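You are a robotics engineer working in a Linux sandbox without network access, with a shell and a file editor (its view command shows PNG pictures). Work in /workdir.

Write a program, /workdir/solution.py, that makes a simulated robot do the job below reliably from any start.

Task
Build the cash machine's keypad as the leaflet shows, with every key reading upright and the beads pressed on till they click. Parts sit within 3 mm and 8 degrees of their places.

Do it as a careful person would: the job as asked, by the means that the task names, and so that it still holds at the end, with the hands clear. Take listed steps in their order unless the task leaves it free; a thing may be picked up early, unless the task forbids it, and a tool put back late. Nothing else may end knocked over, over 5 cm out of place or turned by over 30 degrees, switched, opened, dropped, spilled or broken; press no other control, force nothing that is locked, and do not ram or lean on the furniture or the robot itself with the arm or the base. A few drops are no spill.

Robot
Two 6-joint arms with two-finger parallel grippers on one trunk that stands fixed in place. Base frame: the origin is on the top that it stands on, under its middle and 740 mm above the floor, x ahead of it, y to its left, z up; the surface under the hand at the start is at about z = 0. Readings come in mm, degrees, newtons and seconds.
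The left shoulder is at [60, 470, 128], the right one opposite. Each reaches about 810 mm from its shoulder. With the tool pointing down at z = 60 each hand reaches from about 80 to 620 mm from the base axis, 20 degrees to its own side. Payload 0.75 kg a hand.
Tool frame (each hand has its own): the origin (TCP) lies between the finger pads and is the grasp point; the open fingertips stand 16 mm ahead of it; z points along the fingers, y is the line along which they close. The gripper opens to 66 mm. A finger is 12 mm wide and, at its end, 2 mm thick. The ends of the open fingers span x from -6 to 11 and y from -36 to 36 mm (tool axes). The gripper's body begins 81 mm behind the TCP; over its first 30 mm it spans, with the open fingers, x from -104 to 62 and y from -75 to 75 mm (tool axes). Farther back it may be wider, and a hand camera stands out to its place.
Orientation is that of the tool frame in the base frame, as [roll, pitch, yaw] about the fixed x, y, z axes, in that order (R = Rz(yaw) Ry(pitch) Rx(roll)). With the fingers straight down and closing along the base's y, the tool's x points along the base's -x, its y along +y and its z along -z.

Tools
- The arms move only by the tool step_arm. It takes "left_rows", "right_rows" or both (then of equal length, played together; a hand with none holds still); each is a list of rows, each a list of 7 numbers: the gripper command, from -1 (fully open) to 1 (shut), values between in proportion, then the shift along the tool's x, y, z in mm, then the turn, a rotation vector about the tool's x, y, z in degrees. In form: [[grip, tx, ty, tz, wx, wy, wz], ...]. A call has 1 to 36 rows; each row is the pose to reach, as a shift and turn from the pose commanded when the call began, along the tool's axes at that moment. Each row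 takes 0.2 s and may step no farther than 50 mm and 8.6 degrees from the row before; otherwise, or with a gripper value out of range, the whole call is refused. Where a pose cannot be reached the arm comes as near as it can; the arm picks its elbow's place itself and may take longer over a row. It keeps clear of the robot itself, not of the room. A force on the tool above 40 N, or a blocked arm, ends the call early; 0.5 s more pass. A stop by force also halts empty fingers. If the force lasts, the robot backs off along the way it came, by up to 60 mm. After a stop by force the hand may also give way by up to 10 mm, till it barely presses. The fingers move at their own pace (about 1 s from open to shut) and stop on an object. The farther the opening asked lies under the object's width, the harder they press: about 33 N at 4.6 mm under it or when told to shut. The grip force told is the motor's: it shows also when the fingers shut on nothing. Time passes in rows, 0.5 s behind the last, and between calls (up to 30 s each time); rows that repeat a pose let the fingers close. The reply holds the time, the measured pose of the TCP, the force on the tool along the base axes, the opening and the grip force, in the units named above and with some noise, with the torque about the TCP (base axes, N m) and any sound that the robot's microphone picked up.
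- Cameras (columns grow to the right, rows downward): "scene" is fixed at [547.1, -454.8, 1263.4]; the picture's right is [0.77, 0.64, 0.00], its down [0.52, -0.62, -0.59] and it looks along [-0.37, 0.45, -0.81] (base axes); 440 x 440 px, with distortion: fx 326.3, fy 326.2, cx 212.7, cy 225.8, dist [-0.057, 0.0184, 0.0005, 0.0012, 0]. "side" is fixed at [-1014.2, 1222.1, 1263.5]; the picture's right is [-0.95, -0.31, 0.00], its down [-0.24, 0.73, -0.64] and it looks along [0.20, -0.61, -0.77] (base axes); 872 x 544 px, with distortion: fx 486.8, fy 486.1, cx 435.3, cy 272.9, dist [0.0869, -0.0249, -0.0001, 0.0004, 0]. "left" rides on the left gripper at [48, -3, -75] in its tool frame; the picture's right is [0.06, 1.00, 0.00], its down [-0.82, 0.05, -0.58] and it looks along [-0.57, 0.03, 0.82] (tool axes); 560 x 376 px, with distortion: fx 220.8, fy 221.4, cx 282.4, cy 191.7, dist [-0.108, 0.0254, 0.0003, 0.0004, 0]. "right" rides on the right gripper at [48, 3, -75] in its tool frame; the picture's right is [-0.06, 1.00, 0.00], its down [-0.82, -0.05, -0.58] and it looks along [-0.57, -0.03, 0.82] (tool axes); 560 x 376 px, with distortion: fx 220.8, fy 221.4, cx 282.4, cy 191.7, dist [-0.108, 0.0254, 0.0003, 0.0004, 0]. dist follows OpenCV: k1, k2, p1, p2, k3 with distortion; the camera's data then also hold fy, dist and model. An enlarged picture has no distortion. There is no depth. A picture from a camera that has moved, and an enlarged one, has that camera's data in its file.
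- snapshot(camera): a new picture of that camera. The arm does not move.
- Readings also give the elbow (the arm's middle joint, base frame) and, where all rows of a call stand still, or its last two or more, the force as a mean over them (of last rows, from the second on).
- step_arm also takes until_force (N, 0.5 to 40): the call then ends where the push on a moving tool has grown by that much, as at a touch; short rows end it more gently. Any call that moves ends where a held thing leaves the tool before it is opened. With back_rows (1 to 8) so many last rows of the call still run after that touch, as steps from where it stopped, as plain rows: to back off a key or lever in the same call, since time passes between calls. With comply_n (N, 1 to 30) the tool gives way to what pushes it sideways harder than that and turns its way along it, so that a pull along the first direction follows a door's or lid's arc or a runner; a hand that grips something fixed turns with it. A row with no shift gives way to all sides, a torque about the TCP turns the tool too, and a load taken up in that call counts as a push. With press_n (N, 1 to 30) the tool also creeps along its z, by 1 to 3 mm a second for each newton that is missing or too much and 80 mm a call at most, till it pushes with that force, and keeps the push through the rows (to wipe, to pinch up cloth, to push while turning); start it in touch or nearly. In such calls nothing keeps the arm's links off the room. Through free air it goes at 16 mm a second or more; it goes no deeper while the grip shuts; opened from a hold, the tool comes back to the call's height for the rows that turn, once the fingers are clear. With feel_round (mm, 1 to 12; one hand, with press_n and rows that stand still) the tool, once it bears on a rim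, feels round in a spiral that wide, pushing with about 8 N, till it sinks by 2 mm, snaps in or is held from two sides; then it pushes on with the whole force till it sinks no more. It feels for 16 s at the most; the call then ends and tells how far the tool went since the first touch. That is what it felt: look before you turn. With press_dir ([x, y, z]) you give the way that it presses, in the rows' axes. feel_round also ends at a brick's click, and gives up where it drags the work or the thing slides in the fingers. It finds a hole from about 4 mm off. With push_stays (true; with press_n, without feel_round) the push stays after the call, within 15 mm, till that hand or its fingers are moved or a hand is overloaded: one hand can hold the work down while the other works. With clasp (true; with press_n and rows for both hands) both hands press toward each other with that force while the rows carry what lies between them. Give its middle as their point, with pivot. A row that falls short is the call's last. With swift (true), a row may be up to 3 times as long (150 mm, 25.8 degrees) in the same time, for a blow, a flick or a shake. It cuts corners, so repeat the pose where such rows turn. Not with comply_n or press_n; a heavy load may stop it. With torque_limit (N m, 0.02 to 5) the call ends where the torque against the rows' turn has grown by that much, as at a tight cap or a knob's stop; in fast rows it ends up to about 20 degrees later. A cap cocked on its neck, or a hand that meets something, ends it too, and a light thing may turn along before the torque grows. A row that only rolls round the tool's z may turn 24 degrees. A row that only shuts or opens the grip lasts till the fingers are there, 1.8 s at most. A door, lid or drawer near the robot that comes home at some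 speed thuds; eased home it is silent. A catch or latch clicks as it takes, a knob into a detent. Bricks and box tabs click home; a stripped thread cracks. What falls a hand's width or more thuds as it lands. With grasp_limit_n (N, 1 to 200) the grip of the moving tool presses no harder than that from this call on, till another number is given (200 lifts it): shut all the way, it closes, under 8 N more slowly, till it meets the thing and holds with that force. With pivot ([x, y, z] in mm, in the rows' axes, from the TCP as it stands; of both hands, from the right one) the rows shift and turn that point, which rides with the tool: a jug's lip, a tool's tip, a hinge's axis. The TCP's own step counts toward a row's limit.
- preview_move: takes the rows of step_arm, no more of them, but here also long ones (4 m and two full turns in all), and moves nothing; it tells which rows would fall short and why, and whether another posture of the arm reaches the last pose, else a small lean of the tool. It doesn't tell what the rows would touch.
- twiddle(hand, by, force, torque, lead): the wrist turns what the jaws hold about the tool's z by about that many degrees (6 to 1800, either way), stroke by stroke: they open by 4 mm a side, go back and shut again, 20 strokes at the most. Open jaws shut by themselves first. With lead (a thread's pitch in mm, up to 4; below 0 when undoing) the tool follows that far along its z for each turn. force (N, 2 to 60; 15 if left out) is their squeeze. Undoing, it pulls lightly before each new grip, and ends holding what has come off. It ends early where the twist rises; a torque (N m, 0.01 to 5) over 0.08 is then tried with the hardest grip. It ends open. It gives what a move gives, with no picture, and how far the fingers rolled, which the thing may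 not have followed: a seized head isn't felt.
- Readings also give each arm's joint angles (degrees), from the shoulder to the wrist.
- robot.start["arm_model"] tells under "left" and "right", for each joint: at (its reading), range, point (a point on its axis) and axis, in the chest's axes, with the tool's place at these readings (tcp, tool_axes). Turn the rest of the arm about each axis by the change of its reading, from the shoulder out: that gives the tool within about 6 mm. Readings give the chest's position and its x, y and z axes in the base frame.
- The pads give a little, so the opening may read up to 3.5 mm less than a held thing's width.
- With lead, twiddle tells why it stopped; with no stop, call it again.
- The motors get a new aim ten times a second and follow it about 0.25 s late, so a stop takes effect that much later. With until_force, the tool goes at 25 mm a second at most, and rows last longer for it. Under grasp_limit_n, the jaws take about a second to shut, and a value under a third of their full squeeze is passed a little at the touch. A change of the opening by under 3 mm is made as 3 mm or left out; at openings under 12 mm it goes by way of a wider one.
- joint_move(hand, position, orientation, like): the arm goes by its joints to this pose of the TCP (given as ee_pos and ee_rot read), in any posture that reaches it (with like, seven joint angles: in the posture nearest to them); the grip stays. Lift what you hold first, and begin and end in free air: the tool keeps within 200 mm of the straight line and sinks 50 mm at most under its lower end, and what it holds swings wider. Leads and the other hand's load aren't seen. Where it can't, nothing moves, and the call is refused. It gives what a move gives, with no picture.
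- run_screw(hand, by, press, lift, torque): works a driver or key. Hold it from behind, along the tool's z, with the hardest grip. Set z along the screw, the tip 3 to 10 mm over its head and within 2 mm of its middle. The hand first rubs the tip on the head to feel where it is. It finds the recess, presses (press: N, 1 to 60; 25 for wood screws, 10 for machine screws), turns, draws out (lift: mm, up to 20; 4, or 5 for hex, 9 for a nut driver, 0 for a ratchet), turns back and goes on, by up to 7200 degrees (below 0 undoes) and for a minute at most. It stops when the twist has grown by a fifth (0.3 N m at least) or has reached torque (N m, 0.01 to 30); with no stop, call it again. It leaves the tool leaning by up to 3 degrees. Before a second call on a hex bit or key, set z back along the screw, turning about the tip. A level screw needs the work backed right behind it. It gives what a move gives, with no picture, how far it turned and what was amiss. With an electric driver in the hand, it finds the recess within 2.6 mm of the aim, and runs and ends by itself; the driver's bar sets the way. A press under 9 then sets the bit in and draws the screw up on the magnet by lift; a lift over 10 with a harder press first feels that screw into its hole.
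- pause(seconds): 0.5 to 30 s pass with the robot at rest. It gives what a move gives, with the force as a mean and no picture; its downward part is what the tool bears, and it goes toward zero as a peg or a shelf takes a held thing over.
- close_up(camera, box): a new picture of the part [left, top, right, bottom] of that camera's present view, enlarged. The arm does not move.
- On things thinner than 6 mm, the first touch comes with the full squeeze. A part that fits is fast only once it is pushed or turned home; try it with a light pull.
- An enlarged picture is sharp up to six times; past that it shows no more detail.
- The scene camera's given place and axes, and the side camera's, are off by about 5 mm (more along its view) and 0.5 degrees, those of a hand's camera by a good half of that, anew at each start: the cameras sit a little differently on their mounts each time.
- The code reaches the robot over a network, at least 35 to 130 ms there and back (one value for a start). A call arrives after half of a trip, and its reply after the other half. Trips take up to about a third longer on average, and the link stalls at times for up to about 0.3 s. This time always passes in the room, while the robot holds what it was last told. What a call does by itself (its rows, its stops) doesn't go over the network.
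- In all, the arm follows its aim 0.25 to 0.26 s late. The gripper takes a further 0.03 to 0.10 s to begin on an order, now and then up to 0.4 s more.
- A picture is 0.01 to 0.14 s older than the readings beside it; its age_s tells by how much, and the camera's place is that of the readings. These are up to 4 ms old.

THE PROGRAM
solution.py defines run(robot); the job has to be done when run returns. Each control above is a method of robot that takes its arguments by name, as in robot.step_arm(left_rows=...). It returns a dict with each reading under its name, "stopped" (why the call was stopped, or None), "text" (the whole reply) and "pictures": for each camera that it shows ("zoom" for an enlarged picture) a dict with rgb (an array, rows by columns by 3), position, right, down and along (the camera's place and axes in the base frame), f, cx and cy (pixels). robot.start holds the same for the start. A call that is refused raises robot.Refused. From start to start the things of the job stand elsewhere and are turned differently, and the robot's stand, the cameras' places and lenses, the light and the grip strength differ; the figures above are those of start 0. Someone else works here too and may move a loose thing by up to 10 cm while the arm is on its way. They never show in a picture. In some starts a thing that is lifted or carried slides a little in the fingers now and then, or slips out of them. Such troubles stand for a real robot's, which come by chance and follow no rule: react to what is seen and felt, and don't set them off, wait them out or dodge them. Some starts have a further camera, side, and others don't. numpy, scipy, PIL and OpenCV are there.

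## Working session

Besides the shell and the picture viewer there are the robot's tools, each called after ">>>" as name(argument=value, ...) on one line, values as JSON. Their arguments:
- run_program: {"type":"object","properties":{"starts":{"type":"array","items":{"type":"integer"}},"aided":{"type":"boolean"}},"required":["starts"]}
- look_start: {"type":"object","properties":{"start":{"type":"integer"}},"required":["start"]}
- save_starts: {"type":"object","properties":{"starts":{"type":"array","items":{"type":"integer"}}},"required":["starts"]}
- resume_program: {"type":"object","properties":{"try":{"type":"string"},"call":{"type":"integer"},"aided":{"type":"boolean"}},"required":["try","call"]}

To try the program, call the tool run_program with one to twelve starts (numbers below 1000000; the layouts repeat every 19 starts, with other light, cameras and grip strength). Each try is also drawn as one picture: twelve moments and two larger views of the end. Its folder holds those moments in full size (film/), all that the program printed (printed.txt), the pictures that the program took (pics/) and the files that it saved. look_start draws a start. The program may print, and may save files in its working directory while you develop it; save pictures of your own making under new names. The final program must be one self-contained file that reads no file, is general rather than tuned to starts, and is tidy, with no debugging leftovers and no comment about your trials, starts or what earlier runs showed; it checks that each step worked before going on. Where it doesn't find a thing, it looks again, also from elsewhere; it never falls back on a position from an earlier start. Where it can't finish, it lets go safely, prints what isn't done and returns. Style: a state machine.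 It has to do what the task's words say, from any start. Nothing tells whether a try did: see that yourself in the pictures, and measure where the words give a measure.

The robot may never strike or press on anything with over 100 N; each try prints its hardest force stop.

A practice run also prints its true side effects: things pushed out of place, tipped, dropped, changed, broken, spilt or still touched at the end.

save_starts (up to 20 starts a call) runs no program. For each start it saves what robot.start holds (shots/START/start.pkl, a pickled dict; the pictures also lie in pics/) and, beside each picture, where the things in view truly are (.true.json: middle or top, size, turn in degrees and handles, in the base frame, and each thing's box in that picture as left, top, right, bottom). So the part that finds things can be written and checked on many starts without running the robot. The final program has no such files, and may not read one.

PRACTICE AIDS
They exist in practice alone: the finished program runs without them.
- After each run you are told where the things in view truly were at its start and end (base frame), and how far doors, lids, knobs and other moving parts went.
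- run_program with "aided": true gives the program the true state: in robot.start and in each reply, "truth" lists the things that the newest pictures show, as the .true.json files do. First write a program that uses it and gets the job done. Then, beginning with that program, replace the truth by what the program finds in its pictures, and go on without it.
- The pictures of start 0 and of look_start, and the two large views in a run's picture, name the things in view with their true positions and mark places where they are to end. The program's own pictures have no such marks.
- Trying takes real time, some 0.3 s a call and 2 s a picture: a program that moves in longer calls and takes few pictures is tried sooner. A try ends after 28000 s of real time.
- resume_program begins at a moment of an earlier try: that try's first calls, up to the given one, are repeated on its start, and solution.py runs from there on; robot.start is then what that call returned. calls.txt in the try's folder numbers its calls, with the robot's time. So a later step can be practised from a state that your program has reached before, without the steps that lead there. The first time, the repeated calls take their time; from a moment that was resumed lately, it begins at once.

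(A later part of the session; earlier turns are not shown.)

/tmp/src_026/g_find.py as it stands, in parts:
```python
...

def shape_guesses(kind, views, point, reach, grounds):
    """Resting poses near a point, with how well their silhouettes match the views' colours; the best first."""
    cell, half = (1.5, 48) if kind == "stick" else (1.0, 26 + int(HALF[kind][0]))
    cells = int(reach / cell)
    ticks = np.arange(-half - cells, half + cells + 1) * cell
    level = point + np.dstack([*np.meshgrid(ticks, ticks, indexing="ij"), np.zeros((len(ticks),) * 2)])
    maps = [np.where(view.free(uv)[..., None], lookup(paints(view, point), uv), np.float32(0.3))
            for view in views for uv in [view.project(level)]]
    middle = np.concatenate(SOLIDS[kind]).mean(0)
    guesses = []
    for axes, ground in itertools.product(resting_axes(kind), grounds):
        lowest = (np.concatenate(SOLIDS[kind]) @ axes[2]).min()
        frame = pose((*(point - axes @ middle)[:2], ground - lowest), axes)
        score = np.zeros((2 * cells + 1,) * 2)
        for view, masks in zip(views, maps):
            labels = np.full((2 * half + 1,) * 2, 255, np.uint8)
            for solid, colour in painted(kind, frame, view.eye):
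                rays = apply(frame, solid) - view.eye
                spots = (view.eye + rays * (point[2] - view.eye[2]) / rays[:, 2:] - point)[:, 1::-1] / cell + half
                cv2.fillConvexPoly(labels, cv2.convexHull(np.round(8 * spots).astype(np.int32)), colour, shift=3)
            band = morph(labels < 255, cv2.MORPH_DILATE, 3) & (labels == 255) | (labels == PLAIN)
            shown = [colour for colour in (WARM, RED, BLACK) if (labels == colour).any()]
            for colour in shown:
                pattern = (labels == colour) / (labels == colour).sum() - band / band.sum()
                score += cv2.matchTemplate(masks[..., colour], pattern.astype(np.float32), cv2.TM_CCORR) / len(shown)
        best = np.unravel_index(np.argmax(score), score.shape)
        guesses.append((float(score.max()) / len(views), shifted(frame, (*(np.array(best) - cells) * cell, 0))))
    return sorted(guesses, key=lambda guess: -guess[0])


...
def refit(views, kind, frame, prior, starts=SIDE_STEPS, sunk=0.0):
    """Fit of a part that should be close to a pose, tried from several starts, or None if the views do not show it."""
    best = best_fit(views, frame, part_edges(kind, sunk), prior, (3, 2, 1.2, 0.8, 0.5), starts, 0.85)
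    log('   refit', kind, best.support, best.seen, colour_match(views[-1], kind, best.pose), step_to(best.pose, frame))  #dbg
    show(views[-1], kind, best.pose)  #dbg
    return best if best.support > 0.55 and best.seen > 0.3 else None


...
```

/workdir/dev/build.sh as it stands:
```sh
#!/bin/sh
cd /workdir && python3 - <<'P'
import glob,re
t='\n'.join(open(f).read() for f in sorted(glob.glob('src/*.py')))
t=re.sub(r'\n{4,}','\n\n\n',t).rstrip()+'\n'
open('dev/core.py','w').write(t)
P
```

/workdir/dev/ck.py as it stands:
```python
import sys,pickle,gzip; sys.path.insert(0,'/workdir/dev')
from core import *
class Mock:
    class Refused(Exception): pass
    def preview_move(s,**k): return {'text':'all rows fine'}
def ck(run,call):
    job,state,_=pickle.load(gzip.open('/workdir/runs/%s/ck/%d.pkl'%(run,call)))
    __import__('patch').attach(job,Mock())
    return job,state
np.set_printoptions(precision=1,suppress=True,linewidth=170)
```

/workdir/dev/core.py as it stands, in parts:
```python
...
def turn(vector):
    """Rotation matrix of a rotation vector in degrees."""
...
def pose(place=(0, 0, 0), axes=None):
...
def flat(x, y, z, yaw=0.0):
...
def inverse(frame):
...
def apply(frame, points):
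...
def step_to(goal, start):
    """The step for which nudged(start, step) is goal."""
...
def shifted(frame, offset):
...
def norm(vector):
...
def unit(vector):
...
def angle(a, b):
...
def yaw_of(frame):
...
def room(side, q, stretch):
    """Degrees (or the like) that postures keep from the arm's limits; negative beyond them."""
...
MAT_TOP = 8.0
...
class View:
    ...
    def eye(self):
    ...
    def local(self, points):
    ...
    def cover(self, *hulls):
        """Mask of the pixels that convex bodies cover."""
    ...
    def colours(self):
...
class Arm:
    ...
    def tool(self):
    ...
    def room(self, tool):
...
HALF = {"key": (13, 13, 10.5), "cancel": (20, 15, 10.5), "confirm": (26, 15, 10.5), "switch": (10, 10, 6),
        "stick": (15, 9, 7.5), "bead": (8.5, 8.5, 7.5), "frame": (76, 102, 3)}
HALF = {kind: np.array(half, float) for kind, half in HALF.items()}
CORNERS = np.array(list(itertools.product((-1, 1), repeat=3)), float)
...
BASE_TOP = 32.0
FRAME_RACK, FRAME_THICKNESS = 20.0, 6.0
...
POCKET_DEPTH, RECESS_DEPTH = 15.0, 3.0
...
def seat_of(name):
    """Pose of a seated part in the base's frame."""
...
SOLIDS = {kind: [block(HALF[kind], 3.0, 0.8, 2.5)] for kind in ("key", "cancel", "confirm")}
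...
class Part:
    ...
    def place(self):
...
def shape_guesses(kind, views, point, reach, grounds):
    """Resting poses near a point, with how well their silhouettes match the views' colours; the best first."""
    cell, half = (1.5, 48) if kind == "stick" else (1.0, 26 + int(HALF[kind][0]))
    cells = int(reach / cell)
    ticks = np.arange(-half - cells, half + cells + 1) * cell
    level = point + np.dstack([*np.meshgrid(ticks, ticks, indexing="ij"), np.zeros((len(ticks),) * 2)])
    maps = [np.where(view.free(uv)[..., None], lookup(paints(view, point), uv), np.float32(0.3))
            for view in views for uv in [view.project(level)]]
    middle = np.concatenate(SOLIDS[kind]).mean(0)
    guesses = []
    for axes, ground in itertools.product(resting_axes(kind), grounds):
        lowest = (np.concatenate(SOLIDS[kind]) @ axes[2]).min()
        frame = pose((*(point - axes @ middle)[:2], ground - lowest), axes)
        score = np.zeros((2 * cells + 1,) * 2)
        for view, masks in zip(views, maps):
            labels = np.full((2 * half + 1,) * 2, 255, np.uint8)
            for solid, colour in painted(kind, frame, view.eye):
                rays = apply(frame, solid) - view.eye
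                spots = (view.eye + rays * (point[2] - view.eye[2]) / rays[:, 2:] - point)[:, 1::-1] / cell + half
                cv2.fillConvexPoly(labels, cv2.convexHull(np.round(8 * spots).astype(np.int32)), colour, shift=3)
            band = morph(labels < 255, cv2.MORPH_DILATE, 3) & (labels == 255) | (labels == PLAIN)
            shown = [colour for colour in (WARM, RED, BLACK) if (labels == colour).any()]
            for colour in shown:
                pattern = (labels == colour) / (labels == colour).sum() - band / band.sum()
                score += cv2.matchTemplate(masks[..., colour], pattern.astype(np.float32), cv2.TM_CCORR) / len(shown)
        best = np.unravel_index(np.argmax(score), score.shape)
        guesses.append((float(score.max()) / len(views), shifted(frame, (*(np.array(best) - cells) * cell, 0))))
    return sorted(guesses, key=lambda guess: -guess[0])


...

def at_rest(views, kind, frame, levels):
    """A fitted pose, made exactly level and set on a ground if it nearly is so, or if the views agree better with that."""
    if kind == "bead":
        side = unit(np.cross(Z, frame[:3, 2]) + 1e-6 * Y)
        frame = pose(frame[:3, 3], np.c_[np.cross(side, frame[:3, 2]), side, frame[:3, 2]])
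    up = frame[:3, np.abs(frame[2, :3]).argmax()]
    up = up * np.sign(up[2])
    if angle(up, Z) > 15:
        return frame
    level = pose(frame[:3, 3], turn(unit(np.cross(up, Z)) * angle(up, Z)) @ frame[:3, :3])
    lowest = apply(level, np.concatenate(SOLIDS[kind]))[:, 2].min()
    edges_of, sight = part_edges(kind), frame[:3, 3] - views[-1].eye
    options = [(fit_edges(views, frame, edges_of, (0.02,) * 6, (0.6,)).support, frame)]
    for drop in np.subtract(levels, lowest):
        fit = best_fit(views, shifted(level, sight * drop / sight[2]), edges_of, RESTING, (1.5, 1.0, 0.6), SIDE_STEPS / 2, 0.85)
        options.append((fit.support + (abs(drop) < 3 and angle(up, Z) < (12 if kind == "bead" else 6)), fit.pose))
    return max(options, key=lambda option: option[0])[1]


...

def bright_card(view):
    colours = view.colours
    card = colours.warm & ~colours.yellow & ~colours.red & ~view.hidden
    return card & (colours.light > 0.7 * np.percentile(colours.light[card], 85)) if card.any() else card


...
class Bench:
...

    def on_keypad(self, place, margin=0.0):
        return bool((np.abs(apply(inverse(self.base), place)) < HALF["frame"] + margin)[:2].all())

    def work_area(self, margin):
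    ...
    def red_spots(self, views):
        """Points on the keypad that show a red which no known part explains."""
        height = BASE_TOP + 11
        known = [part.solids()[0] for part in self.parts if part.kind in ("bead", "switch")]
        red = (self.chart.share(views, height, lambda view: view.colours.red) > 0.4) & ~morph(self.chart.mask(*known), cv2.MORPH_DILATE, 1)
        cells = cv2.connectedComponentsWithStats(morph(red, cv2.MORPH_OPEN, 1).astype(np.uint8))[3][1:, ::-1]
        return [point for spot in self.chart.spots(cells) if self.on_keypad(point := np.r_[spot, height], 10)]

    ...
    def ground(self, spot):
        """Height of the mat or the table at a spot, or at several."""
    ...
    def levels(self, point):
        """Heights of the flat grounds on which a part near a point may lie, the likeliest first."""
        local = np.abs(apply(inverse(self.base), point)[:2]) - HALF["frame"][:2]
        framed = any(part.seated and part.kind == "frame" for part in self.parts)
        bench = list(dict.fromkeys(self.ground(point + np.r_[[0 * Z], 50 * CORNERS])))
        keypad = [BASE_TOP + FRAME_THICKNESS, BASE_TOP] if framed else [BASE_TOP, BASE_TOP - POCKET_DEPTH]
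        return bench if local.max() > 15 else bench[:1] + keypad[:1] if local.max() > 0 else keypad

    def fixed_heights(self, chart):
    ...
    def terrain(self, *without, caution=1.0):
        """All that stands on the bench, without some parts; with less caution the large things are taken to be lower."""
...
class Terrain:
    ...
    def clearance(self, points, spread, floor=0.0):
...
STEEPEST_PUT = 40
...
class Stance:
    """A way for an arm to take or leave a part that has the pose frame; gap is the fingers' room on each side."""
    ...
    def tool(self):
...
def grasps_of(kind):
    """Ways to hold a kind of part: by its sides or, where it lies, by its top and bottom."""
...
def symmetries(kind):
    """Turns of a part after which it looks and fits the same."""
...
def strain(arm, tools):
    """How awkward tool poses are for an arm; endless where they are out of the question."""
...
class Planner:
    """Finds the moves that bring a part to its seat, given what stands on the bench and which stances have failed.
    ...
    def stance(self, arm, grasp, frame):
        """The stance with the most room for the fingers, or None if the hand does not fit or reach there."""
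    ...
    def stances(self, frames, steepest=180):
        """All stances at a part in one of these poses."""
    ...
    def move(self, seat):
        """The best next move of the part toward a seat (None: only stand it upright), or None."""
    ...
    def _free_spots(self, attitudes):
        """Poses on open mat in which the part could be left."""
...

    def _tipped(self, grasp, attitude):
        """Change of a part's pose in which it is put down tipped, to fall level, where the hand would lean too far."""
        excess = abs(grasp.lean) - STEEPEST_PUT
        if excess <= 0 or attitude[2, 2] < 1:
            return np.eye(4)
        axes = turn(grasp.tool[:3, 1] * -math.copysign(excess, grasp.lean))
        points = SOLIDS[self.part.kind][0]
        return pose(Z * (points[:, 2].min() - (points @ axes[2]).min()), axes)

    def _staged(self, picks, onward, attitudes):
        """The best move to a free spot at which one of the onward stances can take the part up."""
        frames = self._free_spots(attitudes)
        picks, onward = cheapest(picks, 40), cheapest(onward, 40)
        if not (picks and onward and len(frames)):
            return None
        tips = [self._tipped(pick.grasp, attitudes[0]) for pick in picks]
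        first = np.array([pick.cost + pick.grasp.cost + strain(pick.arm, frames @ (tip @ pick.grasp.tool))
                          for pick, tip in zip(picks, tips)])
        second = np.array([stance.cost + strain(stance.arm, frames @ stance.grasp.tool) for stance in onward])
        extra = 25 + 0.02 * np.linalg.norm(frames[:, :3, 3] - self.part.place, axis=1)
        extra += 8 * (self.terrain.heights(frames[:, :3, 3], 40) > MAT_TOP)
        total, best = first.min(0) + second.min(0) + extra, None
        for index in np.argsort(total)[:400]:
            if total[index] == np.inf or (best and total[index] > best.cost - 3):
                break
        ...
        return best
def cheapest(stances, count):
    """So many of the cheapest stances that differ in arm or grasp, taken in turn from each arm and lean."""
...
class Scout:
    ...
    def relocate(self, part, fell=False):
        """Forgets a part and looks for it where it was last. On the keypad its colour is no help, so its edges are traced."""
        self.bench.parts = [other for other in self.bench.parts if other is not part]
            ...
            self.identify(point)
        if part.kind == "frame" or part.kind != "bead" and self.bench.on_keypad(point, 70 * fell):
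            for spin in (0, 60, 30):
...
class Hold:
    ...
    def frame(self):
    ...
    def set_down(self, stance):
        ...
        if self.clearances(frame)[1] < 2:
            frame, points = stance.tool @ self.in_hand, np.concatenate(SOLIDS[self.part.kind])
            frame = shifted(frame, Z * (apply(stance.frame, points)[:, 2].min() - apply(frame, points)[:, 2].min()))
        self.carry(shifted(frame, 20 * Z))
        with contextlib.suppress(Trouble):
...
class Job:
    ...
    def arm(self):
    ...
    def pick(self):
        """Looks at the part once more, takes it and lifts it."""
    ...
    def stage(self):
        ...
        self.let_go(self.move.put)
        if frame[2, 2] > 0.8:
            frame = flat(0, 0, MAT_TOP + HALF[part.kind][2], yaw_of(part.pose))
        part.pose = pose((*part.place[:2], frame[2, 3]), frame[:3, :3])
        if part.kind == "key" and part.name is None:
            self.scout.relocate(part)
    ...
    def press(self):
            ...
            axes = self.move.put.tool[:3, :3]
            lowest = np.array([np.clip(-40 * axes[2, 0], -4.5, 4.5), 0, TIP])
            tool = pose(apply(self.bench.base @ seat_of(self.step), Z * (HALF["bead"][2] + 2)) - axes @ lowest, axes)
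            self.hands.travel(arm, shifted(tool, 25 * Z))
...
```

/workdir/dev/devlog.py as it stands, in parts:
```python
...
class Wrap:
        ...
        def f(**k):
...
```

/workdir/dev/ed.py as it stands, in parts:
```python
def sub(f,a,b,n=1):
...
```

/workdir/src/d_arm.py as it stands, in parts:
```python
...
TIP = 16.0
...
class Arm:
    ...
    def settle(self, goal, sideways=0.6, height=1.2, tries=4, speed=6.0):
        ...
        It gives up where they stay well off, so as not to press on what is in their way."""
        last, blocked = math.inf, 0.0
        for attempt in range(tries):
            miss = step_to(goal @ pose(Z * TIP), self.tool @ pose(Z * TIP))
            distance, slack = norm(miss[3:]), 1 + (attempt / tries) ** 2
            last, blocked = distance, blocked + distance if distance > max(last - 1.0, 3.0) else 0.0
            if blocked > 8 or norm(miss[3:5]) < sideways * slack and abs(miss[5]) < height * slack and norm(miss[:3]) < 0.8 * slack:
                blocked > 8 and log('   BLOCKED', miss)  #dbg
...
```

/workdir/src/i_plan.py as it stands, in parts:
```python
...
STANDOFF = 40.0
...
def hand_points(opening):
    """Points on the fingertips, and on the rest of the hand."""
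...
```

```bash
cd /workdir/dev; cat > /tmp/e1.py <<'E'
from ed import sub
sub('d_arm.py','''        last, blocked = math.inf, 0.0
        for attempt in range(tries):
            miss = step_to(goal @ pose(Z * TIP), self.tool @ pose(Z * TIP))
            distance, slack = norm(miss[3:]), 1 + (attempt / tries) ** 2
            last, blocked = distance, blocked + distance if distance > max(last - 1.0, 3.0) else 0.0
''','''        last, blocked = math.inf, 0.0
        for attempt in range(tries):
            miss = step_to(goal @ pose(Z * TIP), self.tool @ pose(Z * TIP))
            short, slack = norm((*miss[3:5], min(miss[5], 0))), 1 + (attempt / tries) ** 2
            last, blocked = miss[3:], blocked + short if short > 3 and norm(miss[3:] - last) < 2 else 0.0
''')
sub('g_find.py','''def shape_guesses(''','''def is_bare_mat(view, kind, frame):
    """Whether a view shows the mat, whose ruling can pass for edges, where a part should be."""
    shown = view.cover(*(apply(frame, solid) for solid in SOLIDS[kind])) & ~view.hidden
    return kind != "frame" and view.colours.mat[shown].sum() > 0.4 * shown.sum()


def shape_guesses(''')
sub('g_find.py','''    return best if best.support > 0.55 and best.seen > 0.3 else None''','''    return best if best.support > 0.55 and best.seen > 0.3 and not is_bare_mat(views[-1], kind, best.pose) else None''')
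E
PYTHONPATH=. python3 /tmp/e1.py; grep -vE "err|glance|pic |TEXT" ../runs/029_start31/log.txt | cut -c1-190 | sed -n 40,150p
```

```text
 identify [480.0 -194.0 18.0]
   berth 12 28 466
   berth 12 28 168
   plate 0.80 1.00 [0.2 0.0 -0.1 1.0 -0.3 1.0]
   shapes [('switch', np.float64(0.43))]
  found switch switch [475.7 -192.4 14.0] yaw 68.31 tilt 0.00
 identify [466.0 -38.0 18.0]
   berth 12 28 255
   berth 12 28 149
   shapes [('bead', np.float64(0.72))]
  found bead None [467.3 -37.5 15.5] yaw 163.72 tilt 0.00
 identify [454.0 54.0 18.0]
   berth 12 28 215
   berth 12 28 38
   shapes [('bead', np.float64(0.74))]
  found bead None [453.3 52.5 15.5] yaw -148.98 tilt 0.00
 identify [488.0 64.0 18.0]
   berth 12 28 8
   berth 12 28 722
   berth 12 28 573
   shapes [('bead', np.float64(0.72))]
  found bead None [486.4 62.5 15.5] yaw -151.29 tilt 0.00
 identify [440.0 110.0 18.0]
   berth 12 28 149
   berth 12 28 272
   shapes [('stick', np.float64(0.64))]
   berth 12 28 315
   berth 12 28 238
   stick [0.86, 0.6, 0.54, 0.61]
  found stick stick [442.3 110.4 15.4] yaw 0.03 tilt 0.02
 identify [354.0 148.0 18.0]
   berth 12 28 55
  found key 4 [353.3 149.5 18.5] yaw 172.28 tilt 0.00
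 identify [358.0 62.0 18.0]
   berth 12 28 87
  found key 9 [357.3 62.5 18.5] yaw -74.24 tilt 0.00
 identify [280.0 54.0 18.0]
   berth 12 28 78
  found key 8 [279.2 53.4 18.5] yaw -56.97 tilt 0.00
 identify [326.0 230.0 18.0]
   berth 12 28 217
  found cancel cancel [324.2 229.5 18.5] yaw -71.55 tilt 0.00
 identify [274.0 246.0 18.0]
   berth 12 28 57
  found key 3 [273.2 246.6 18.5] yaw -84.54 tilt 0.00
 identify [448.0 270.0 18.0]
   berth 12 28 212
  found key 6 [443.2 271.6 18.5] yaw 95.97 tilt 0.00
 identify [510.0 162.0 10.0]
   berth 12 28 128
  found key 1 [503.8 162.5 16.7] yaw 61.53 tilt 27.28
== CHOOSE None call 127 t 187 cpu 34
 move switch right final cost 2.00 lean 0.00 0.00 gaps 7 5 caution 1.00
== PICK switch call 127 t 187 cpu 35
   berth 12 28 400
   berth 12 28 468
   plate 0.67 0.48 [0.0 -0.4 -0.0 1.7 -0.9 1.2]
   refit switch 0.87 1.00 0.94 [0.0 0.0 0.4 0.4 0.0 -0.0]
   at grasp [0.2 -0.2 -0.1 0.5 0.3 0.5]
   shut 18.90 20.00
   plate 0.65 0.37 [-0.0 -0.2 0.1 0.8 -0.4 0.4]
   refit switch 0.87 1.00 0.93 [0.6 -0.2 -0.1 0.2 0.1 -0.1]
   in hand [0.6 -0.2 0.1 -0.1 0.1 0.6]
== SEAT switch call 140 t 208 cpu 36
   berth 12 28 247
CHAOS drop switch [400.2 -171.0 66.5]
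TROUBLE chaos
== RECOVER switch call 144 t 215 cpu 36
   recover 0.00 [400.4 -171.2 66.6]
 identify [400.3 -171.2 42.0]
   berth 12 28 36
   berth 12 28 271
   shapes []
   berth 12 28 166
   shapes []
   berth 12 28 244
   berth 12 28 294
   berth 12 28 169
   fallen switch [0.94, 0.94, 0.94, 0.94, 0.93, 0.93]
   traced 0.93 0.94 [445.3 -179.9 16.9]
  found switch switch [445.3 -179.9 17.0] yaw 56.79 tilt 180.00
== CHOOSE switch call 172 t 268 cpu 48
 move switch right [286.5 -483.9 18.0] cost 88.86 lean 140.00 40.00 gaps 7 7 caution 0.00
== PICK switch call 189 t 268 cpu 53
   berth 12 28 126
   refit switch 0.94 1.00 0.24 [-0.0 -0.0 -0.5 -0.2 0.1 -0.0]
   at grasp [0.2 0.1 0.2 0.7 -0.7 0.3]
   shut 18.90 20.00
   plate 0.73 0.46 [0.1 -0.4 -0.4 2.2 -0.6 0.8]
   refit switch 0.93 1.00 0.26 [-0.1 -0.2 -0.7 0.2 -0.0 -0.2]
   in hand [0.5 0.3 0.4 -0.4 -0.0 0.9]
== STAGE switch call 199 t 294 cpu 54
   berth 12 28 568
   plate 0.00 0.00 [0.0 0.0 0.0 0.0 0.0 0.0]
   refit switch 0.91 1.00 0.42 [0.1 -0.1 0.8 0.1 0.1 0.1]
   in hand [1.1 0.4 -0.1 -0.3 0.2 1.0]
   STOPPED stopped in row 5 (right hand): the force on the tool passed its limit at 45 N (the readings are from after the stop); the commanded pose is now the measured one
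TROUBLE a move of the right arm was cut short
== RECOVER switch call 206 t 308 cpu 54
   recover 18.90 [294.2 -481.0 42.5]
   plate 0.00 0.00 [0.0 0.0 0.0 0.0 0.0 0.0]
   refit switch 0.90 1.00 0.42 [0.1 0.1 0.1 -0.0 0.0 0.0]
   in hand [1.2 0.4 -0.1 -0.3 0.2 1.0]
   berth 12 28 560
   plate 0.72 0.43 [-0.0 0.0 -0.0 0.1 -0.3 0.1]
   refit switch 0.71 1.00 0.20 [-0.3 0.6 0.1 0.1 0.6 1.2]
   refit switch 0.96 1.00 0.19 [0.0 1.0 0.2 -0.8 2.9 0.0]
   in hand [0.3 0.1 0.3 -2.5 -0.0 2.9]
== CHOOSE switch call 221 t 332 cpu 55
 move switch right [266.5 -463.9 18.0] cost 88.83 lean 140.00 39.96 gaps 7 7 caution 0.00
== PICK switch call 226 t 332 cpu 60
```

```bash
cd /workdir/dev; sh build.sh; cat > q31.py <<'E'
from ck import *
import devlog
job,st=ck('029_start31',172); b=job.bench; b.fallen=None
part=b.part('switch'); print(part.place,b.mat,b.base[:3,3])
seat=b.base@seat_of('switch')
for c in (1.0,0.7,0.45,0.2,0.0):
    P=Planner(job.hands.arms,b,part,caution=c)
    picks=P.stances([part.pose@s for s in symmetries('switch')])
    print(c,len(picks),sorted({(p.arm.side,p.grasp.lean) for p in picks}))
    lying=[turn(way*90) for way in (X,-X,Y,-Y)]
    fr=P._free_spots(lying); print(' spots',len(fr),len({tuple(f[:2,3].round()) for f in fr}))
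    m=P.move(seat); print(m and (m.put.frame[:3,3],m.cost,m.pick.grasp.lean))
T=b.terrain(part); H=T._spread[0]
im=cv2.applyColorMap(np.clip(H*4,0,255).astype(np.uint8),cv2.COLORMAP_JET)[::-1,::-1]
cv2.imwrite('/workdir/v/a.png',cv2.resize(im,None,fx=.7,fy=.7))
E
python3 q31.py
```

```text
[ 445.3 -179.9   17. ] [[ 206.5 -503.9]
 [ 496.7  274.9]] [ 332.3 -114.4   32. ]
1.0 16 [('right', 140.0)]
 spots 1856 116
None
0.7 16 [('right', 140.0)]
 spots 1856 116
None
0.45 16 [('right', 140.0)]
 spots 1856 116
None
0.2 16 [('right', 140.0)]
 spots 1856 116
None
0.0 16 [('right', 140.0)]
 spots 1856 116
(array([ 286.5, -483.9,   18. ]), np.float64(88.86113826235093), 140.0)
```

View /workdir/v/a.png

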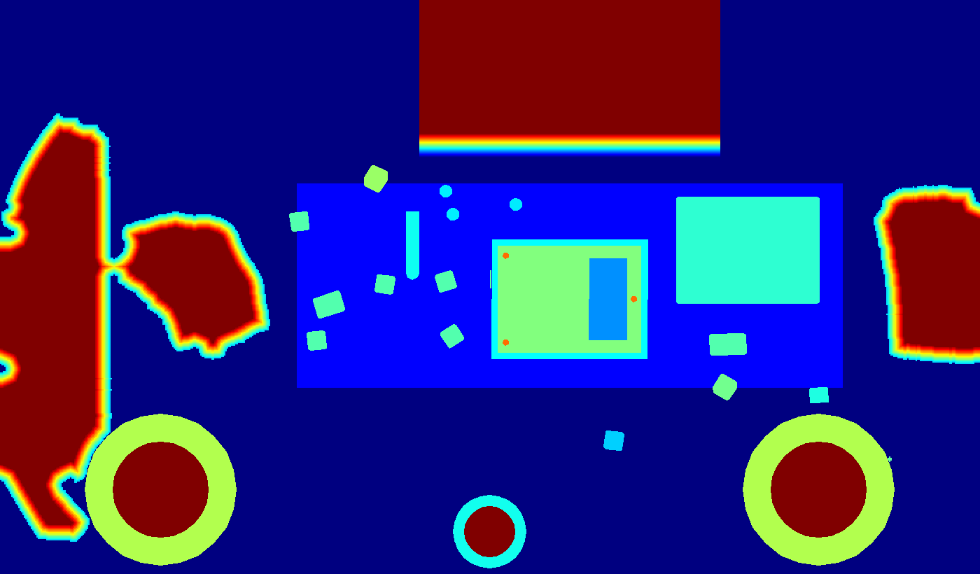

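```bash
cd /workdir/dev; cat > q32.py <<'E'
from ck import *
import devlog,collections
job,st=ck('029_start31',172); b=job.bench; b.fallen=None
part=b.part('switch')
P=Planner(job.hands.arms,b,part,caution=1.0)
picks=P.stances([part.pose@s for s in symmetries('switch')])
lying=[turn(way*90) for way in (X,-X,Y,-Y)]
fr=P._free_spots(lying)
pk=cheapest(picks,40); print([(p.grasp.lean,round(p.cost,1),p.grasp.tool[:3,2].round(1).tolist()) for p in pk])
first=np.array([strain(p.arm,fr@p.grasp.tool) for p in pk]); print('finite',(first<np.inf).any(0).sum(), len({tuple(f[:2,3].round()) for f in fr[(first<np.inf).any(0)]}))
why=collections.Counter(); ok=[]
for k,i in np.argwhere(first<np.inf):
    p=pk[k]; tool=fr[i]@p.grasp.tool
    s=P.stance(p.arm,p.grasp,fr[i])
    if s: ok.append((i,k,s.cost)); continue
    way=[tool@pose(-Z*back) for back in (0,6,13,22,STANDOFF)]
    body=np.concatenate([apply(f,hand_points(30)[1]) for f in way[::4]])
    c=P.terrain.clearance(body,7)
    why['body' if c<3.5 else 'room' if min(p.arm.room(f) for f in (tool,way[-1],shifted(tool,STANDOFF*Z)))<1.5 else 'tips']+=1
print(why,len(ok)); print(sorted({tuple(fr[i][:2,3].round()) for i,_,_ in ok}))
anyhow=[Stance(arm,g,None,0,g.cost) for arm in P.arms for g in grasps_of('switch')]
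onward=cheapest([s for s in anyhow if 50<=abs(s.grasp.lean)<=62],40); print(len(onward))
for i in sorted({i for i,_,_ in ok}):
    t=[s for o in onward if strain(o.arm,fr[i]@o.grasp.tool)<np.inf and (s:=P.stance(o.arm,o.grasp,fr[i]))]
    print(fr[i][:2,3],fr[i][:3,2],len(t))
E
python3 q32.py | head -60; cat ../src/i_plan.py | sed -n 1,50p
```

```text
[(140.0, 14.4, [0.0, -0.6, 0.8]), (140.0, 14.4, [-0.6, 0.0, 0.8]), (140.0, 14.4, [0.0, 0.6, 0.8]), (140.0, 14.4, [0.6, 0.0, 0.8]), (140.0, 14.4, [0.0, -0.6, 0.8]), (140.0, 14.4, [-0.6, 0.0, 0.8]), (140.0, 14.4, [0.0, 0.6, 0.8]), (140.0, 14.4, [0.6, 0.0, 0.8])]
finite 776 101
Counter({'body': 1540, 'room': 4}) 4
[(np.float64(226.0), np.float64(-384.0))]
40
[ 226.5 -383.9] [0. 1. 0.] 4
[ 226.5 -383.9] [0. 1. 0.] 5
[ 226.5 -383.9] [0. 1. 0.] 3
[ 226.5 -383.9] [0. 1. 0.] 3

# ---------------------------------------------------------------- planning ways and viewpoints

TRAVEL_FLOOR, UNKNOWN_FLOOR = 30.0, 130.0
STANDOFF = 40.0
# Room kept beside the hand, under it at the ends of a way and in its middle, and the millimetres a row that this allows.
BERTHS = [(15, 24, 30, 24), (12, 11, 28, 36), (12, 11, 11, 16), (7, 7, 7, 12), (3, 3, 3, 10)]


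@functools.lru_cache(maxsize=256)
def hand_points(opening):
    """Points on the fingertips, and on the rest of the hand."""
    return (finger_points(opening, (0, 3, 6, 10, 15, 21, 28)),
            np.concatenate([finger_points(opening, (36, 45, 55, 66, 78)), HAND_BODY]))


def route(arm, goal, terrain, load, floor):
    """Legs of a joint path that keeps the hand and its load over the terrain, and the speed for them."""
    points = np.concatenate([*hand_points(arm.opening), load])
    end = arm.joints(goal)[0]
    count = int(max(np.abs(end - arm.q)[:3].max() / 1.3, np.abs(end - arm.q)[3:].max() / 6)) + 3
    readings = [tool_at(arm.side, q) for q in np.linspace(arm.q, end, count)]
    errors = [arm.calibration.error(reading) for reading in readings]
    tools = np.array([nudged(reading, error) for reading, error in zip(readings, errors)])
    tools[:, 2, 3] = np.linspace(tools[0, 2, 3], tools[-1, 2, 3], count)
    strides = [norm(step[3:5]) + norm(step[:3]) for step in map(step_to, tools[1:], tools)]
    way = np.r_[0, np.cumsum(strides)]
    bulge = np.sin(np.linspace(0, np.pi, count))[:, None].clip(0) ** 0.7
    inward = unit((SHOULDER[arm.side] - tools[count // 2, :3, 3]) * (1, 1, 0))
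    bulky = len(load) and np.ptp(load, axis=0).max() > 80
    for spread, at_ends, midway, speed in BERTHS[0 if bulky else 1:]:
        margin, ways = np.minimum(at_ends + 0.25 * np.minimum(way, way[-1] - way), midway), []
        for detour in (0 * X, -45 * X, 45 * X, 50 * inward, -100 * X, 120 * inward):
            places = tools[:, :3, 3] + bulge * detour
            swept = np.einsum("nij,mj->nmi", tools[:, :3, :3], points) + places[:, None]
            need = places[:, 2] + np.maximum(margin - terrain.clearance(swept, spread, floor), 0)
            lift = (need - places[:, 2] - 0.6 * np.abs(way[:, None] - way)).max(1).clip(0)
            places[:, 2] += lift
            ways.append((lift.max() + 0.3 * norm(detour), places))
        for _, places in sorted(ways, key=lambda option: option[0]):
            readings = np.array([nudged(pose(place, tool[:3, :3]), -error) for place, tool, error in zip(places, tools, errors)])
            path, stretch = joints_for(arm.side, readings)
            rooms, guards = room(arm.side, path, stretch), foot_room(arm.side, readings)
            least = min(0.0, rooms[0] if places[0, 2] < tools[0, 2, 3] + 1 else 0.0) - 0.7
            if rooms.min() > least and guards.min() > min(20, *foot_room(arm.side, tools[[0, -1]])) - 6 \
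                    and np.abs(np.diff(path, axis=0)).max() < 45:
                legs = [list(np.linspace(arm.q, path[0], 5)[1:]), list(path[1:]), list(np.linspace(path[-1], end, 5)[1:])]
                if places[-1, 2] < tools[-1, 2, 3] + 4:
                    legs[1:] = [legs[1] + [end]]
                log('   berth', spread, midway, round(way[-1]))  #dbg
```

```bash
cd /workdir/dev; cat > /tmp/e2.py <<'E'
from ed import sub
sub('k_grasp.py','''    def _tipped(self, grasp, attitude):
        """Change of a part's pose in which it is put down tipped, to fall level, where the hand would lean too far."""
        excess = abs(grasp.lean) - STEEPEST_PUT
        if excess <= 0 or attitude[2, 2] < 1:
            return np.eye(4)
        axes = turn(grasp.tool[:3, 1] * -math.copysign(excess, grasp.lean))
        points = SOLIDS[self.part.kind][0]
        return pose(Z * (points[:, 2].min() - (points @ axes[2]).min()), axes)
''','''    def _tipped(self, grasp, attitude):
        """Change of a part's pose in which it is put down tipped, to fall level, where the hand would lean too far."""
        lying = angle(attitude[:, 2], Z)
        excess = abs(grasp.lean) - lying - STEEPEST_PUT
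        if excess <= 0:
            return np.eye(4)
        way, points = grasp.tool[:3, 1] * math.copysign(1, grasp.lean), SOLIDS[self.part.kind][0]
        up, axes = turn(way * lying) @ Z, turn(way * -excess)
        return pose(up * ((points @ up).min() - (points @ axes.T @ up).min()), axes)
''')
sub('k_grasp.py','for index in np.argsort(total)[:400]:','for index in np.argsort(total):')
sub('g_find.py','''def at_rest(views, kind, frame, levels):''','''def levelled(frame):
    """A pose, turned the least that makes one of its axes point straight up or down."""
    up = frame[:3, np.abs(frame[2, :3]).argmax()]
    up = up * np.sign(up[2])
    return pose(frame[:3, 3], turn(unit(np.cross(up, Z)) * angle(up, Z)) @ frame[:3, :3])


def lowest(kind, frame):
    return apply(frame, np.concatenate(SOLIDS[kind]))[:, 2].min()


def at_rest(views, kind, frame, levels):''')
sub('g_find.py','''    up = frame[:3, np.abs(frame[2, :3]).argmax()]
    up = up * np.sign(up[2])
    if angle(up, Z) > 15:
        return frame
    level = pose(frame[:3, 3], turn(unit(np.cross(up, Z)) * angle(up, Z)) @ frame[:3, :3])
    lowest = apply(level, np.concatenate(SOLIDS[kind]))[:, 2].min()
''','''    level = levelled(frame)
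    tilt = norm(step_to(level, frame))
    if tilt > 15:
        return frame
''')
sub('g_find.py','np.subtract(levels, lowest):','np.subtract(levels, lowest(kind, level)):')
sub('g_find.py','abs(drop) < 3 and angle(up, Z) < (12','abs(drop) < 3 and tilt < (12')
sub('g_find.py','''        lowest = (np.concatenate(SOLIDS[kind]) @ axes[2]).min()
        frame = pose((*(point - axes @ middle)[:2], ground - lowest), axes)''','''        frame = pose((*(point - axes @ middle)[:2], ground - lowest(kind, pose(axes=axes))), axes)''')
sub('m_job.py','''            frame, points = stance.tool @ self.in_hand, np.concatenate(SOLIDS[self.part.kind])
            frame = shifted(frame, Z * (apply(stance.frame, points)[:, 2].min() - apply(frame, points)[:, 2].min()))
''','''            frame = stance.tool @ self.in_hand
            frame = shifted(frame, Z * (lowest(self.part.kind, stance.frame) - lowest(self.part.kind, frame)))
''')
sub('m_job.py','''        if frame[2, 2] > 0.8:
            frame = flat(0, 0, MAT_TOP + HALF[part.kind][2], yaw_of(part.pose))
        part.pose = pose((*part.place[:2], frame[2, 3]), frame[:3, :3])
''','''        frame = pose(part.place, levelled(frame)[:3, :3])
        part.pose = shifted(frame, Z * (MAT_TOP - lowest(part.kind, frame)))
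''')
sub('m_job.py','''            lowest = np.array([np.clip(-40 * axes[2, 0], -4.5, 4.5), 0, TIP])
            tool = pose(apply(self.bench.base @ seat_of(self.step), Z * (HALF["bead"][2] + 2)) - axes @ lowest, axes)''','''            touch = np.array([np.clip(-40 * axes[2, 0], -4.5, 4.5), 0, TIP])
            tool = pose(apply(self.bench.base @ seat_of(self.step), Z * (HALF["bead"][2] + 2)) - axes @ touch, axes)''')
sub('h_bench.py','''    def on_keypad(self, place, margin=0.0):
        return bool((np.abs(apply(inverse(self.base), place)) < HALF["frame"] + margin)[:2].all())
''','''    def on_keypad(self, place):
        return outside_plate(self.base, place) < 0

    def on_card(self, place, margin):
        """Whether a place is over the base or the frame, or within a margin of one."""
        plates = [self.base] + [part.pose for part in self.parts if part.kind == "frame"]
        return any(outside_plate(plate, place) < margin for plate in plates)
''')
sub('h_bench.py','''def bright_card(view):''','''def outside_plate(plate, place):
    """How far a place lies beyond the rim of the base or the frame."""
    return (np.abs(apply(inverse(plate), place)) - HALF["frame"])[:2].max()


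def bright_card(view):''')
sub('h_bench.py','if self.on_keypad(point := np.r_[spot, height], 10)]','if self.on_card(point := np.r_[spot, height], 10)]')
sub('h_bench.py','"""Points on the keypad that show a red','"""Points on the base or the frame that show a red')
sub('h_bench.py','''        local = np.abs(apply(inverse(self.base), point)[:2]) - HALF["frame"][:2]
        framed = any(part.seated and part.kind == "frame" for part in self.parts)
        bench = list(dict.fromkeys(self.ground(point + np.r_[[0 * Z], 50 * CORNERS])))
        keypad = [BASE_TOP + FRAME_THICKNESS, BASE_TOP] if framed else [BASE_TOP, BASE_TOP - POCKET_DEPTH]
        return bench if local.max() > 15 else bench[:1] + keypad[:1] if local.max() > 0 else keypad
''','''        outside, frame = outside_plate(self.base, point), self.part("frame")
        bench = list(dict.fromkeys(self.ground(point + np.r_[[0 * Z], 50 * CORNERS])))
        keypad = [BASE_TOP + FRAME_THICKNESS, BASE_TOP] if frame and frame.seated else [BASE_TOP, BASE_TOP - POCKET_DEPTH]
        if outside > 15:
            return [frame.place[2] + HALF["frame"][2]] + bench if self.on_card(point, 0) else bench
        return bench[:1] + keypad[:1] if outside > 0 else keypad
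''')
sub('l_scout.py','self.bench.on_keypad(point, 70 * fell)','self.bench.on_card(point, 70 * fell)')
sub('l_scout.py','On the keypad its colour is no help','On card its colour is no help')
E
PYTHONPATH=. python3 /tmp/e2.py; sh build.sh; python3 lint.py core.py; grep -n "lowest" core.py; time python3 q31.py; cat ../src/a_geom.py | sed -n 20,85p
```

```text
unused local inner finger_points
unused local outer finger_points
unused local origin rows
unused local ticks paced
unused local hull outline
unused local marks four_corners
unused local share four_corners
unused local patch read_face
unused local masks colour_match
unused local shown colour_match
unused local level shape_guesses
unused local middle creases
unused local along creases
unused local edges edge_distances
unused local normal edge_distances
unused local fit_rivals fit_fallen
unused local standing fit_plate
unused local near work_area
unused local right work_area
unused local left work_area
unused local point red_spots
unused local half grasps_of
unused local webs grasps_of
unused local tools stances
unused local by_grasp move
unused local right _free_spots
unused local left _free_spots
unused local frame _staged
unused local take _staged
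unused local terrain clearances
unused local tool clearances
unused local seated unseated
unused local kind choose
unused local move choose
unused globals ['run']
unused attrs ['check', 'choose', 'diagnose', 'press', 'recover', 'review', 'seat', 'stage']
self attrs never set []
1154:        frame = pose((*(point - axes @ middle)[:2], ground - lowest(kind, pose(axes=axes))), axes)
1214:def lowest(kind, frame):
1229:    for drop in np.subtract(levels, lowest(kind, level)):
2389:            frame = shifted(frame, Z * (lowest(self.part.kind, stance.frame) - lowest(self.part.kind, frame)))
2595:        part.pose = shifted(frame, Z * (MAT_TOP - lowest(part.kind, frame)))
[ 445.3 -179.9   17. ] [[ 206.5 -503.9]
 [ 496.7  274.9]] [ 332.3 -114.4   32. ]
1.0 16 [('right', 140.0)]
 spots 1856 116
(array([ 466.5, -223.9,   18.9]), np.float64(65.35674866400632), 140.0)
0.7 16 [('right', 140.0)]
 spots 1856 116
(array([ 466.5, -223.9,   18.9]), np.float64(65.35674866400632), 140.0)
0.45 16 [('right', 140.0)]
 spots 1856 116
(array([ 466.5, -223.9,   18.9]), np.float64(65.35674866400632), 140.0)
0.2 16 [('right', 140.0)]
 spots 1856 116
(array([ 466.5, -223.9,   18.9]), np.float64(65.35674866400632), 140.0)
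0.0 16 [('right', 140.0)]
 spots 1856 116
(array([ 466.5, -223.9,   18.9]), np.float64(65.35674866400632), 140.0)
X, Y, Z = np.eye(3)


def turn(vector):
    """Rotation matrix of a rotation vector in degrees."""
    return cv2.Rodrigues(np.radians(np.asarray(vector, float)))[0]


def turn_of(matrix):
    """Rotation vector, in degrees, of a rotation matrix or a pose."""
    return Rotation.from_matrix(matrix[:3, :3]).as_rotvec(degrees=True)


def pose(place=(0, 0, 0), axes=None):
    result = np.eye(4)
    result[:3, 3] = place
    if axes is not None:
        result[:3, :3] = axes
    return result


def flat(x, y, z, yaw=0.0):
    return pose((x, y, z), turn(Z * yaw))


def inverse(frame):
    return pose(-frame[:3, :3].T @ frame[:3, 3], frame[:3, :3].T)


def apply(frame, points):
    return np.asarray(points, float) @ frame[:3, :3].T + frame[:3, 3]


def nudged(frame, step):
    """The pose turned about its own origin by step[:3] and shifted by step[3:], in outer axes."""
    return pose(frame[:3, 3] + step[3:], turn(step[:3]) @ frame[:3, :3])


def step_to(goal, start):
    """The step for which nudged(start, step) is goal."""
    return np.r_[turn_of(goal[:3, :3] @ start[:3, :3].T), goal[:3, 3] - start[:3, 3]]


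def shifted(frame, offset):
    return pose(frame[:3, 3] + offset, frame[:3, :3])


def norm(vector):
    return float(np.linalg.norm(vector))


def unit(vector):
    return vector / (np.linalg.norm(vector, axis=-1, keepdims=True) + 1e-12)


def angle(a, b):
    return math.degrees(math.acos(max(-1.0, min(1.0, float(unit(a) @ unit(b))))))


def yaw_of(frame):
    return math.degrees(math.atan2(frame[1, 0] - frame[0, 1], frame[0, 0] + frame[1, 1]))


def wrap(value, period=360.0):
    return (value + period / 2) % period - period / 2

real	0m5.443s
user	0m5.341s
sys	0m0.186s
```

```bash
cd /workdir; grep -n -E "TROUBLE" runs/029_start*/log.txt runs/028_start*/log.txt runs/025_start*/log.txt | grep -v chaos | cut -c1-150; for f in $(grep -l "too low" runs/029_start*/log.txt); do grep -B22 "too low" $f | grep -vE "glance|pic " | cut -c1-150; done | head -60
```

```text
runs/029_start13/log.txt:201:TROUBLE the fingers sit too low on the switch
runs/029_start14/log.txt:287:TROUBLE the fingers did not close on the stick
runs/029_start31/log.txt:277:TROUBLE a move of the right arm was cut short
runs/029_start31/log.txt:356:TROUBLE a move of the right arm was cut short
runs/029_start45/log.txt:283:TROUBLE the fingers sit too low on the stick
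runs/029_start49/log.txt:1451:TROUBLE a move of the right arm was cut short
runs/029_start49/log.txt:1464:TROUBLE a move of the right arm was cut short
runs/028_start2/log.txt:375:TROUBLE a move of the left arm was cut short
runs/028_start2/log.txt:401:TROUBLE a move of the left arm was cut short
runs/028_start217/log.txt:587:TROUBLE the stick does not go into its seat
runs/025_start202/log.txt:1304:TROUBLE a move of the right arm was cut short
runs/025_start205/log.txt:758:TROUBLE the fingers did not close on the key
runs/025_start210/log.txt:488:TROUBLE the fingers sit too low on the bead
runs/025_start213/log.txt:582:TROUBLE the spot for the bead is not free
runs/025_start214/log.txt:245:TROUBLE a move of the left arm was cut short
== PICK switch call 121 t 165 cpu 33
   berth 12 28 385
   err left 0 12 [4.6 -6.2 0.6 -4.3 -1.6 2.9] [-0.5 0.4 2.1]
   berth 12 28 590
   err right 0 18 [4.4 6.8 -4.5 -6.5 5.0 5.5] [-2.6 0.6 -5.0]
   refit switch 0.87 1.00 0.94 [-0.0 -0.0 0.2 -0.2 0.0 -0.0]
   err right 0 3 [0.5 3.2 -6.5 -4.5 7.5 0.4] [0.4 -0.7 -0.2]
   err right 0 4 [-1.5 3.4 -0.2 -2.2 0.8 -2.3] [1.5 -1.8 -3.6]
   err right 0 2 [-0.9 2.9 -5.4 -1.0 2.3 -0.3] [1.6 0.3 -0.2]
   err right 0 2 [-0.7 1.9 2.0 -1.0 -0.6 -0.2] [0.4 -1.4 -3.2]
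   err right 0 2 [0.2 -0.6 10.1 -0.3 -7.2 0.3] [-1.0 -1.6 -4.8]
   BLOCKED [0.2 -0.1 0.1 1.1 1.7 4.7]
   at grasp [-0.2 0.1 -0.1 -1.1 -1.7 -4.7]
   shut 18.70 20.00
   err right 0 4 [-0.1 -5.1 3.5 -0.1 -1.5 -1.8] [-0.0 -0.3 3.3]
   refit switch 0.94 1.00 0.93 [-0.1 0.6 0.4 -0.0 -0.4 -0.4]
   in hand [-0.7 -0.2 -0.2 -1.8 -0.1 -4.1]
== SEAT switch call 135 t 186 cpu 33
TROUBLE the fingers sit too low on the switch
== CHOOSE switch call 172 t 249 cpu 35
 move stick right final cost 44.89 lean -30.00 29.98 gaps 7 5 caution 1.00
== PICK stick call 172 t 249 cpu 35
   berth 12 28 422
   err right 0 30 [0.8 7.3 0.6 0.7 -0.7 -1.0] [-1.4 0.1 -8.4]
   refit stick 1.00 0.94 0.99 [-0.0 -0.0 -0.0 -0.2 -0.1 0.0]
   err right 0 3 [-0.3 3.6 -1.8 0.8 4.4 -1.3] [-0.9 -0.7 -3.4]
   err right 0 4 [-1.0 0.5 1.4 -0.4 2.1 -0.5] [-0.0 -1.7 -1.8]
   err right 0 2 [-0.0 0.4 -4.9 -3.2 3.7 3.5] [1.0 0.0 2.0]
   err right 0 2 [0.7 -0.0 -1.9 -2.3 -2.3 3.8] [1.0 1.0 1.4]
   err right 0 2 [1.1 -1.3 3.4 1.2 -0.9 -2.4] [-1.7 0.4 -0.6]
   err right 0 2 [0.8 4.1 -6.9 -1.7 2.8 2.1] [0.4 1.2 -0.6]
   at grasp [-0.1 -0.0 0.0 0.4 1.2 -0.6]
   shut 17.10 18
   err right 0 4 [-0.2 -1.4 -2.6 0.4 4.5 0.4] [-0.2 -0.1 2.8]
   unslid 0.97 0.94 [-0.2 -0.0 -0.4 0.1 0.3 0.5]
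   in hand [0.2 0.1 0.3 0.2 0.0 -1.4]
== SEAT stick call 187 t 272 cpu 36
TROUBLE the fingers sit too low on the stick
```

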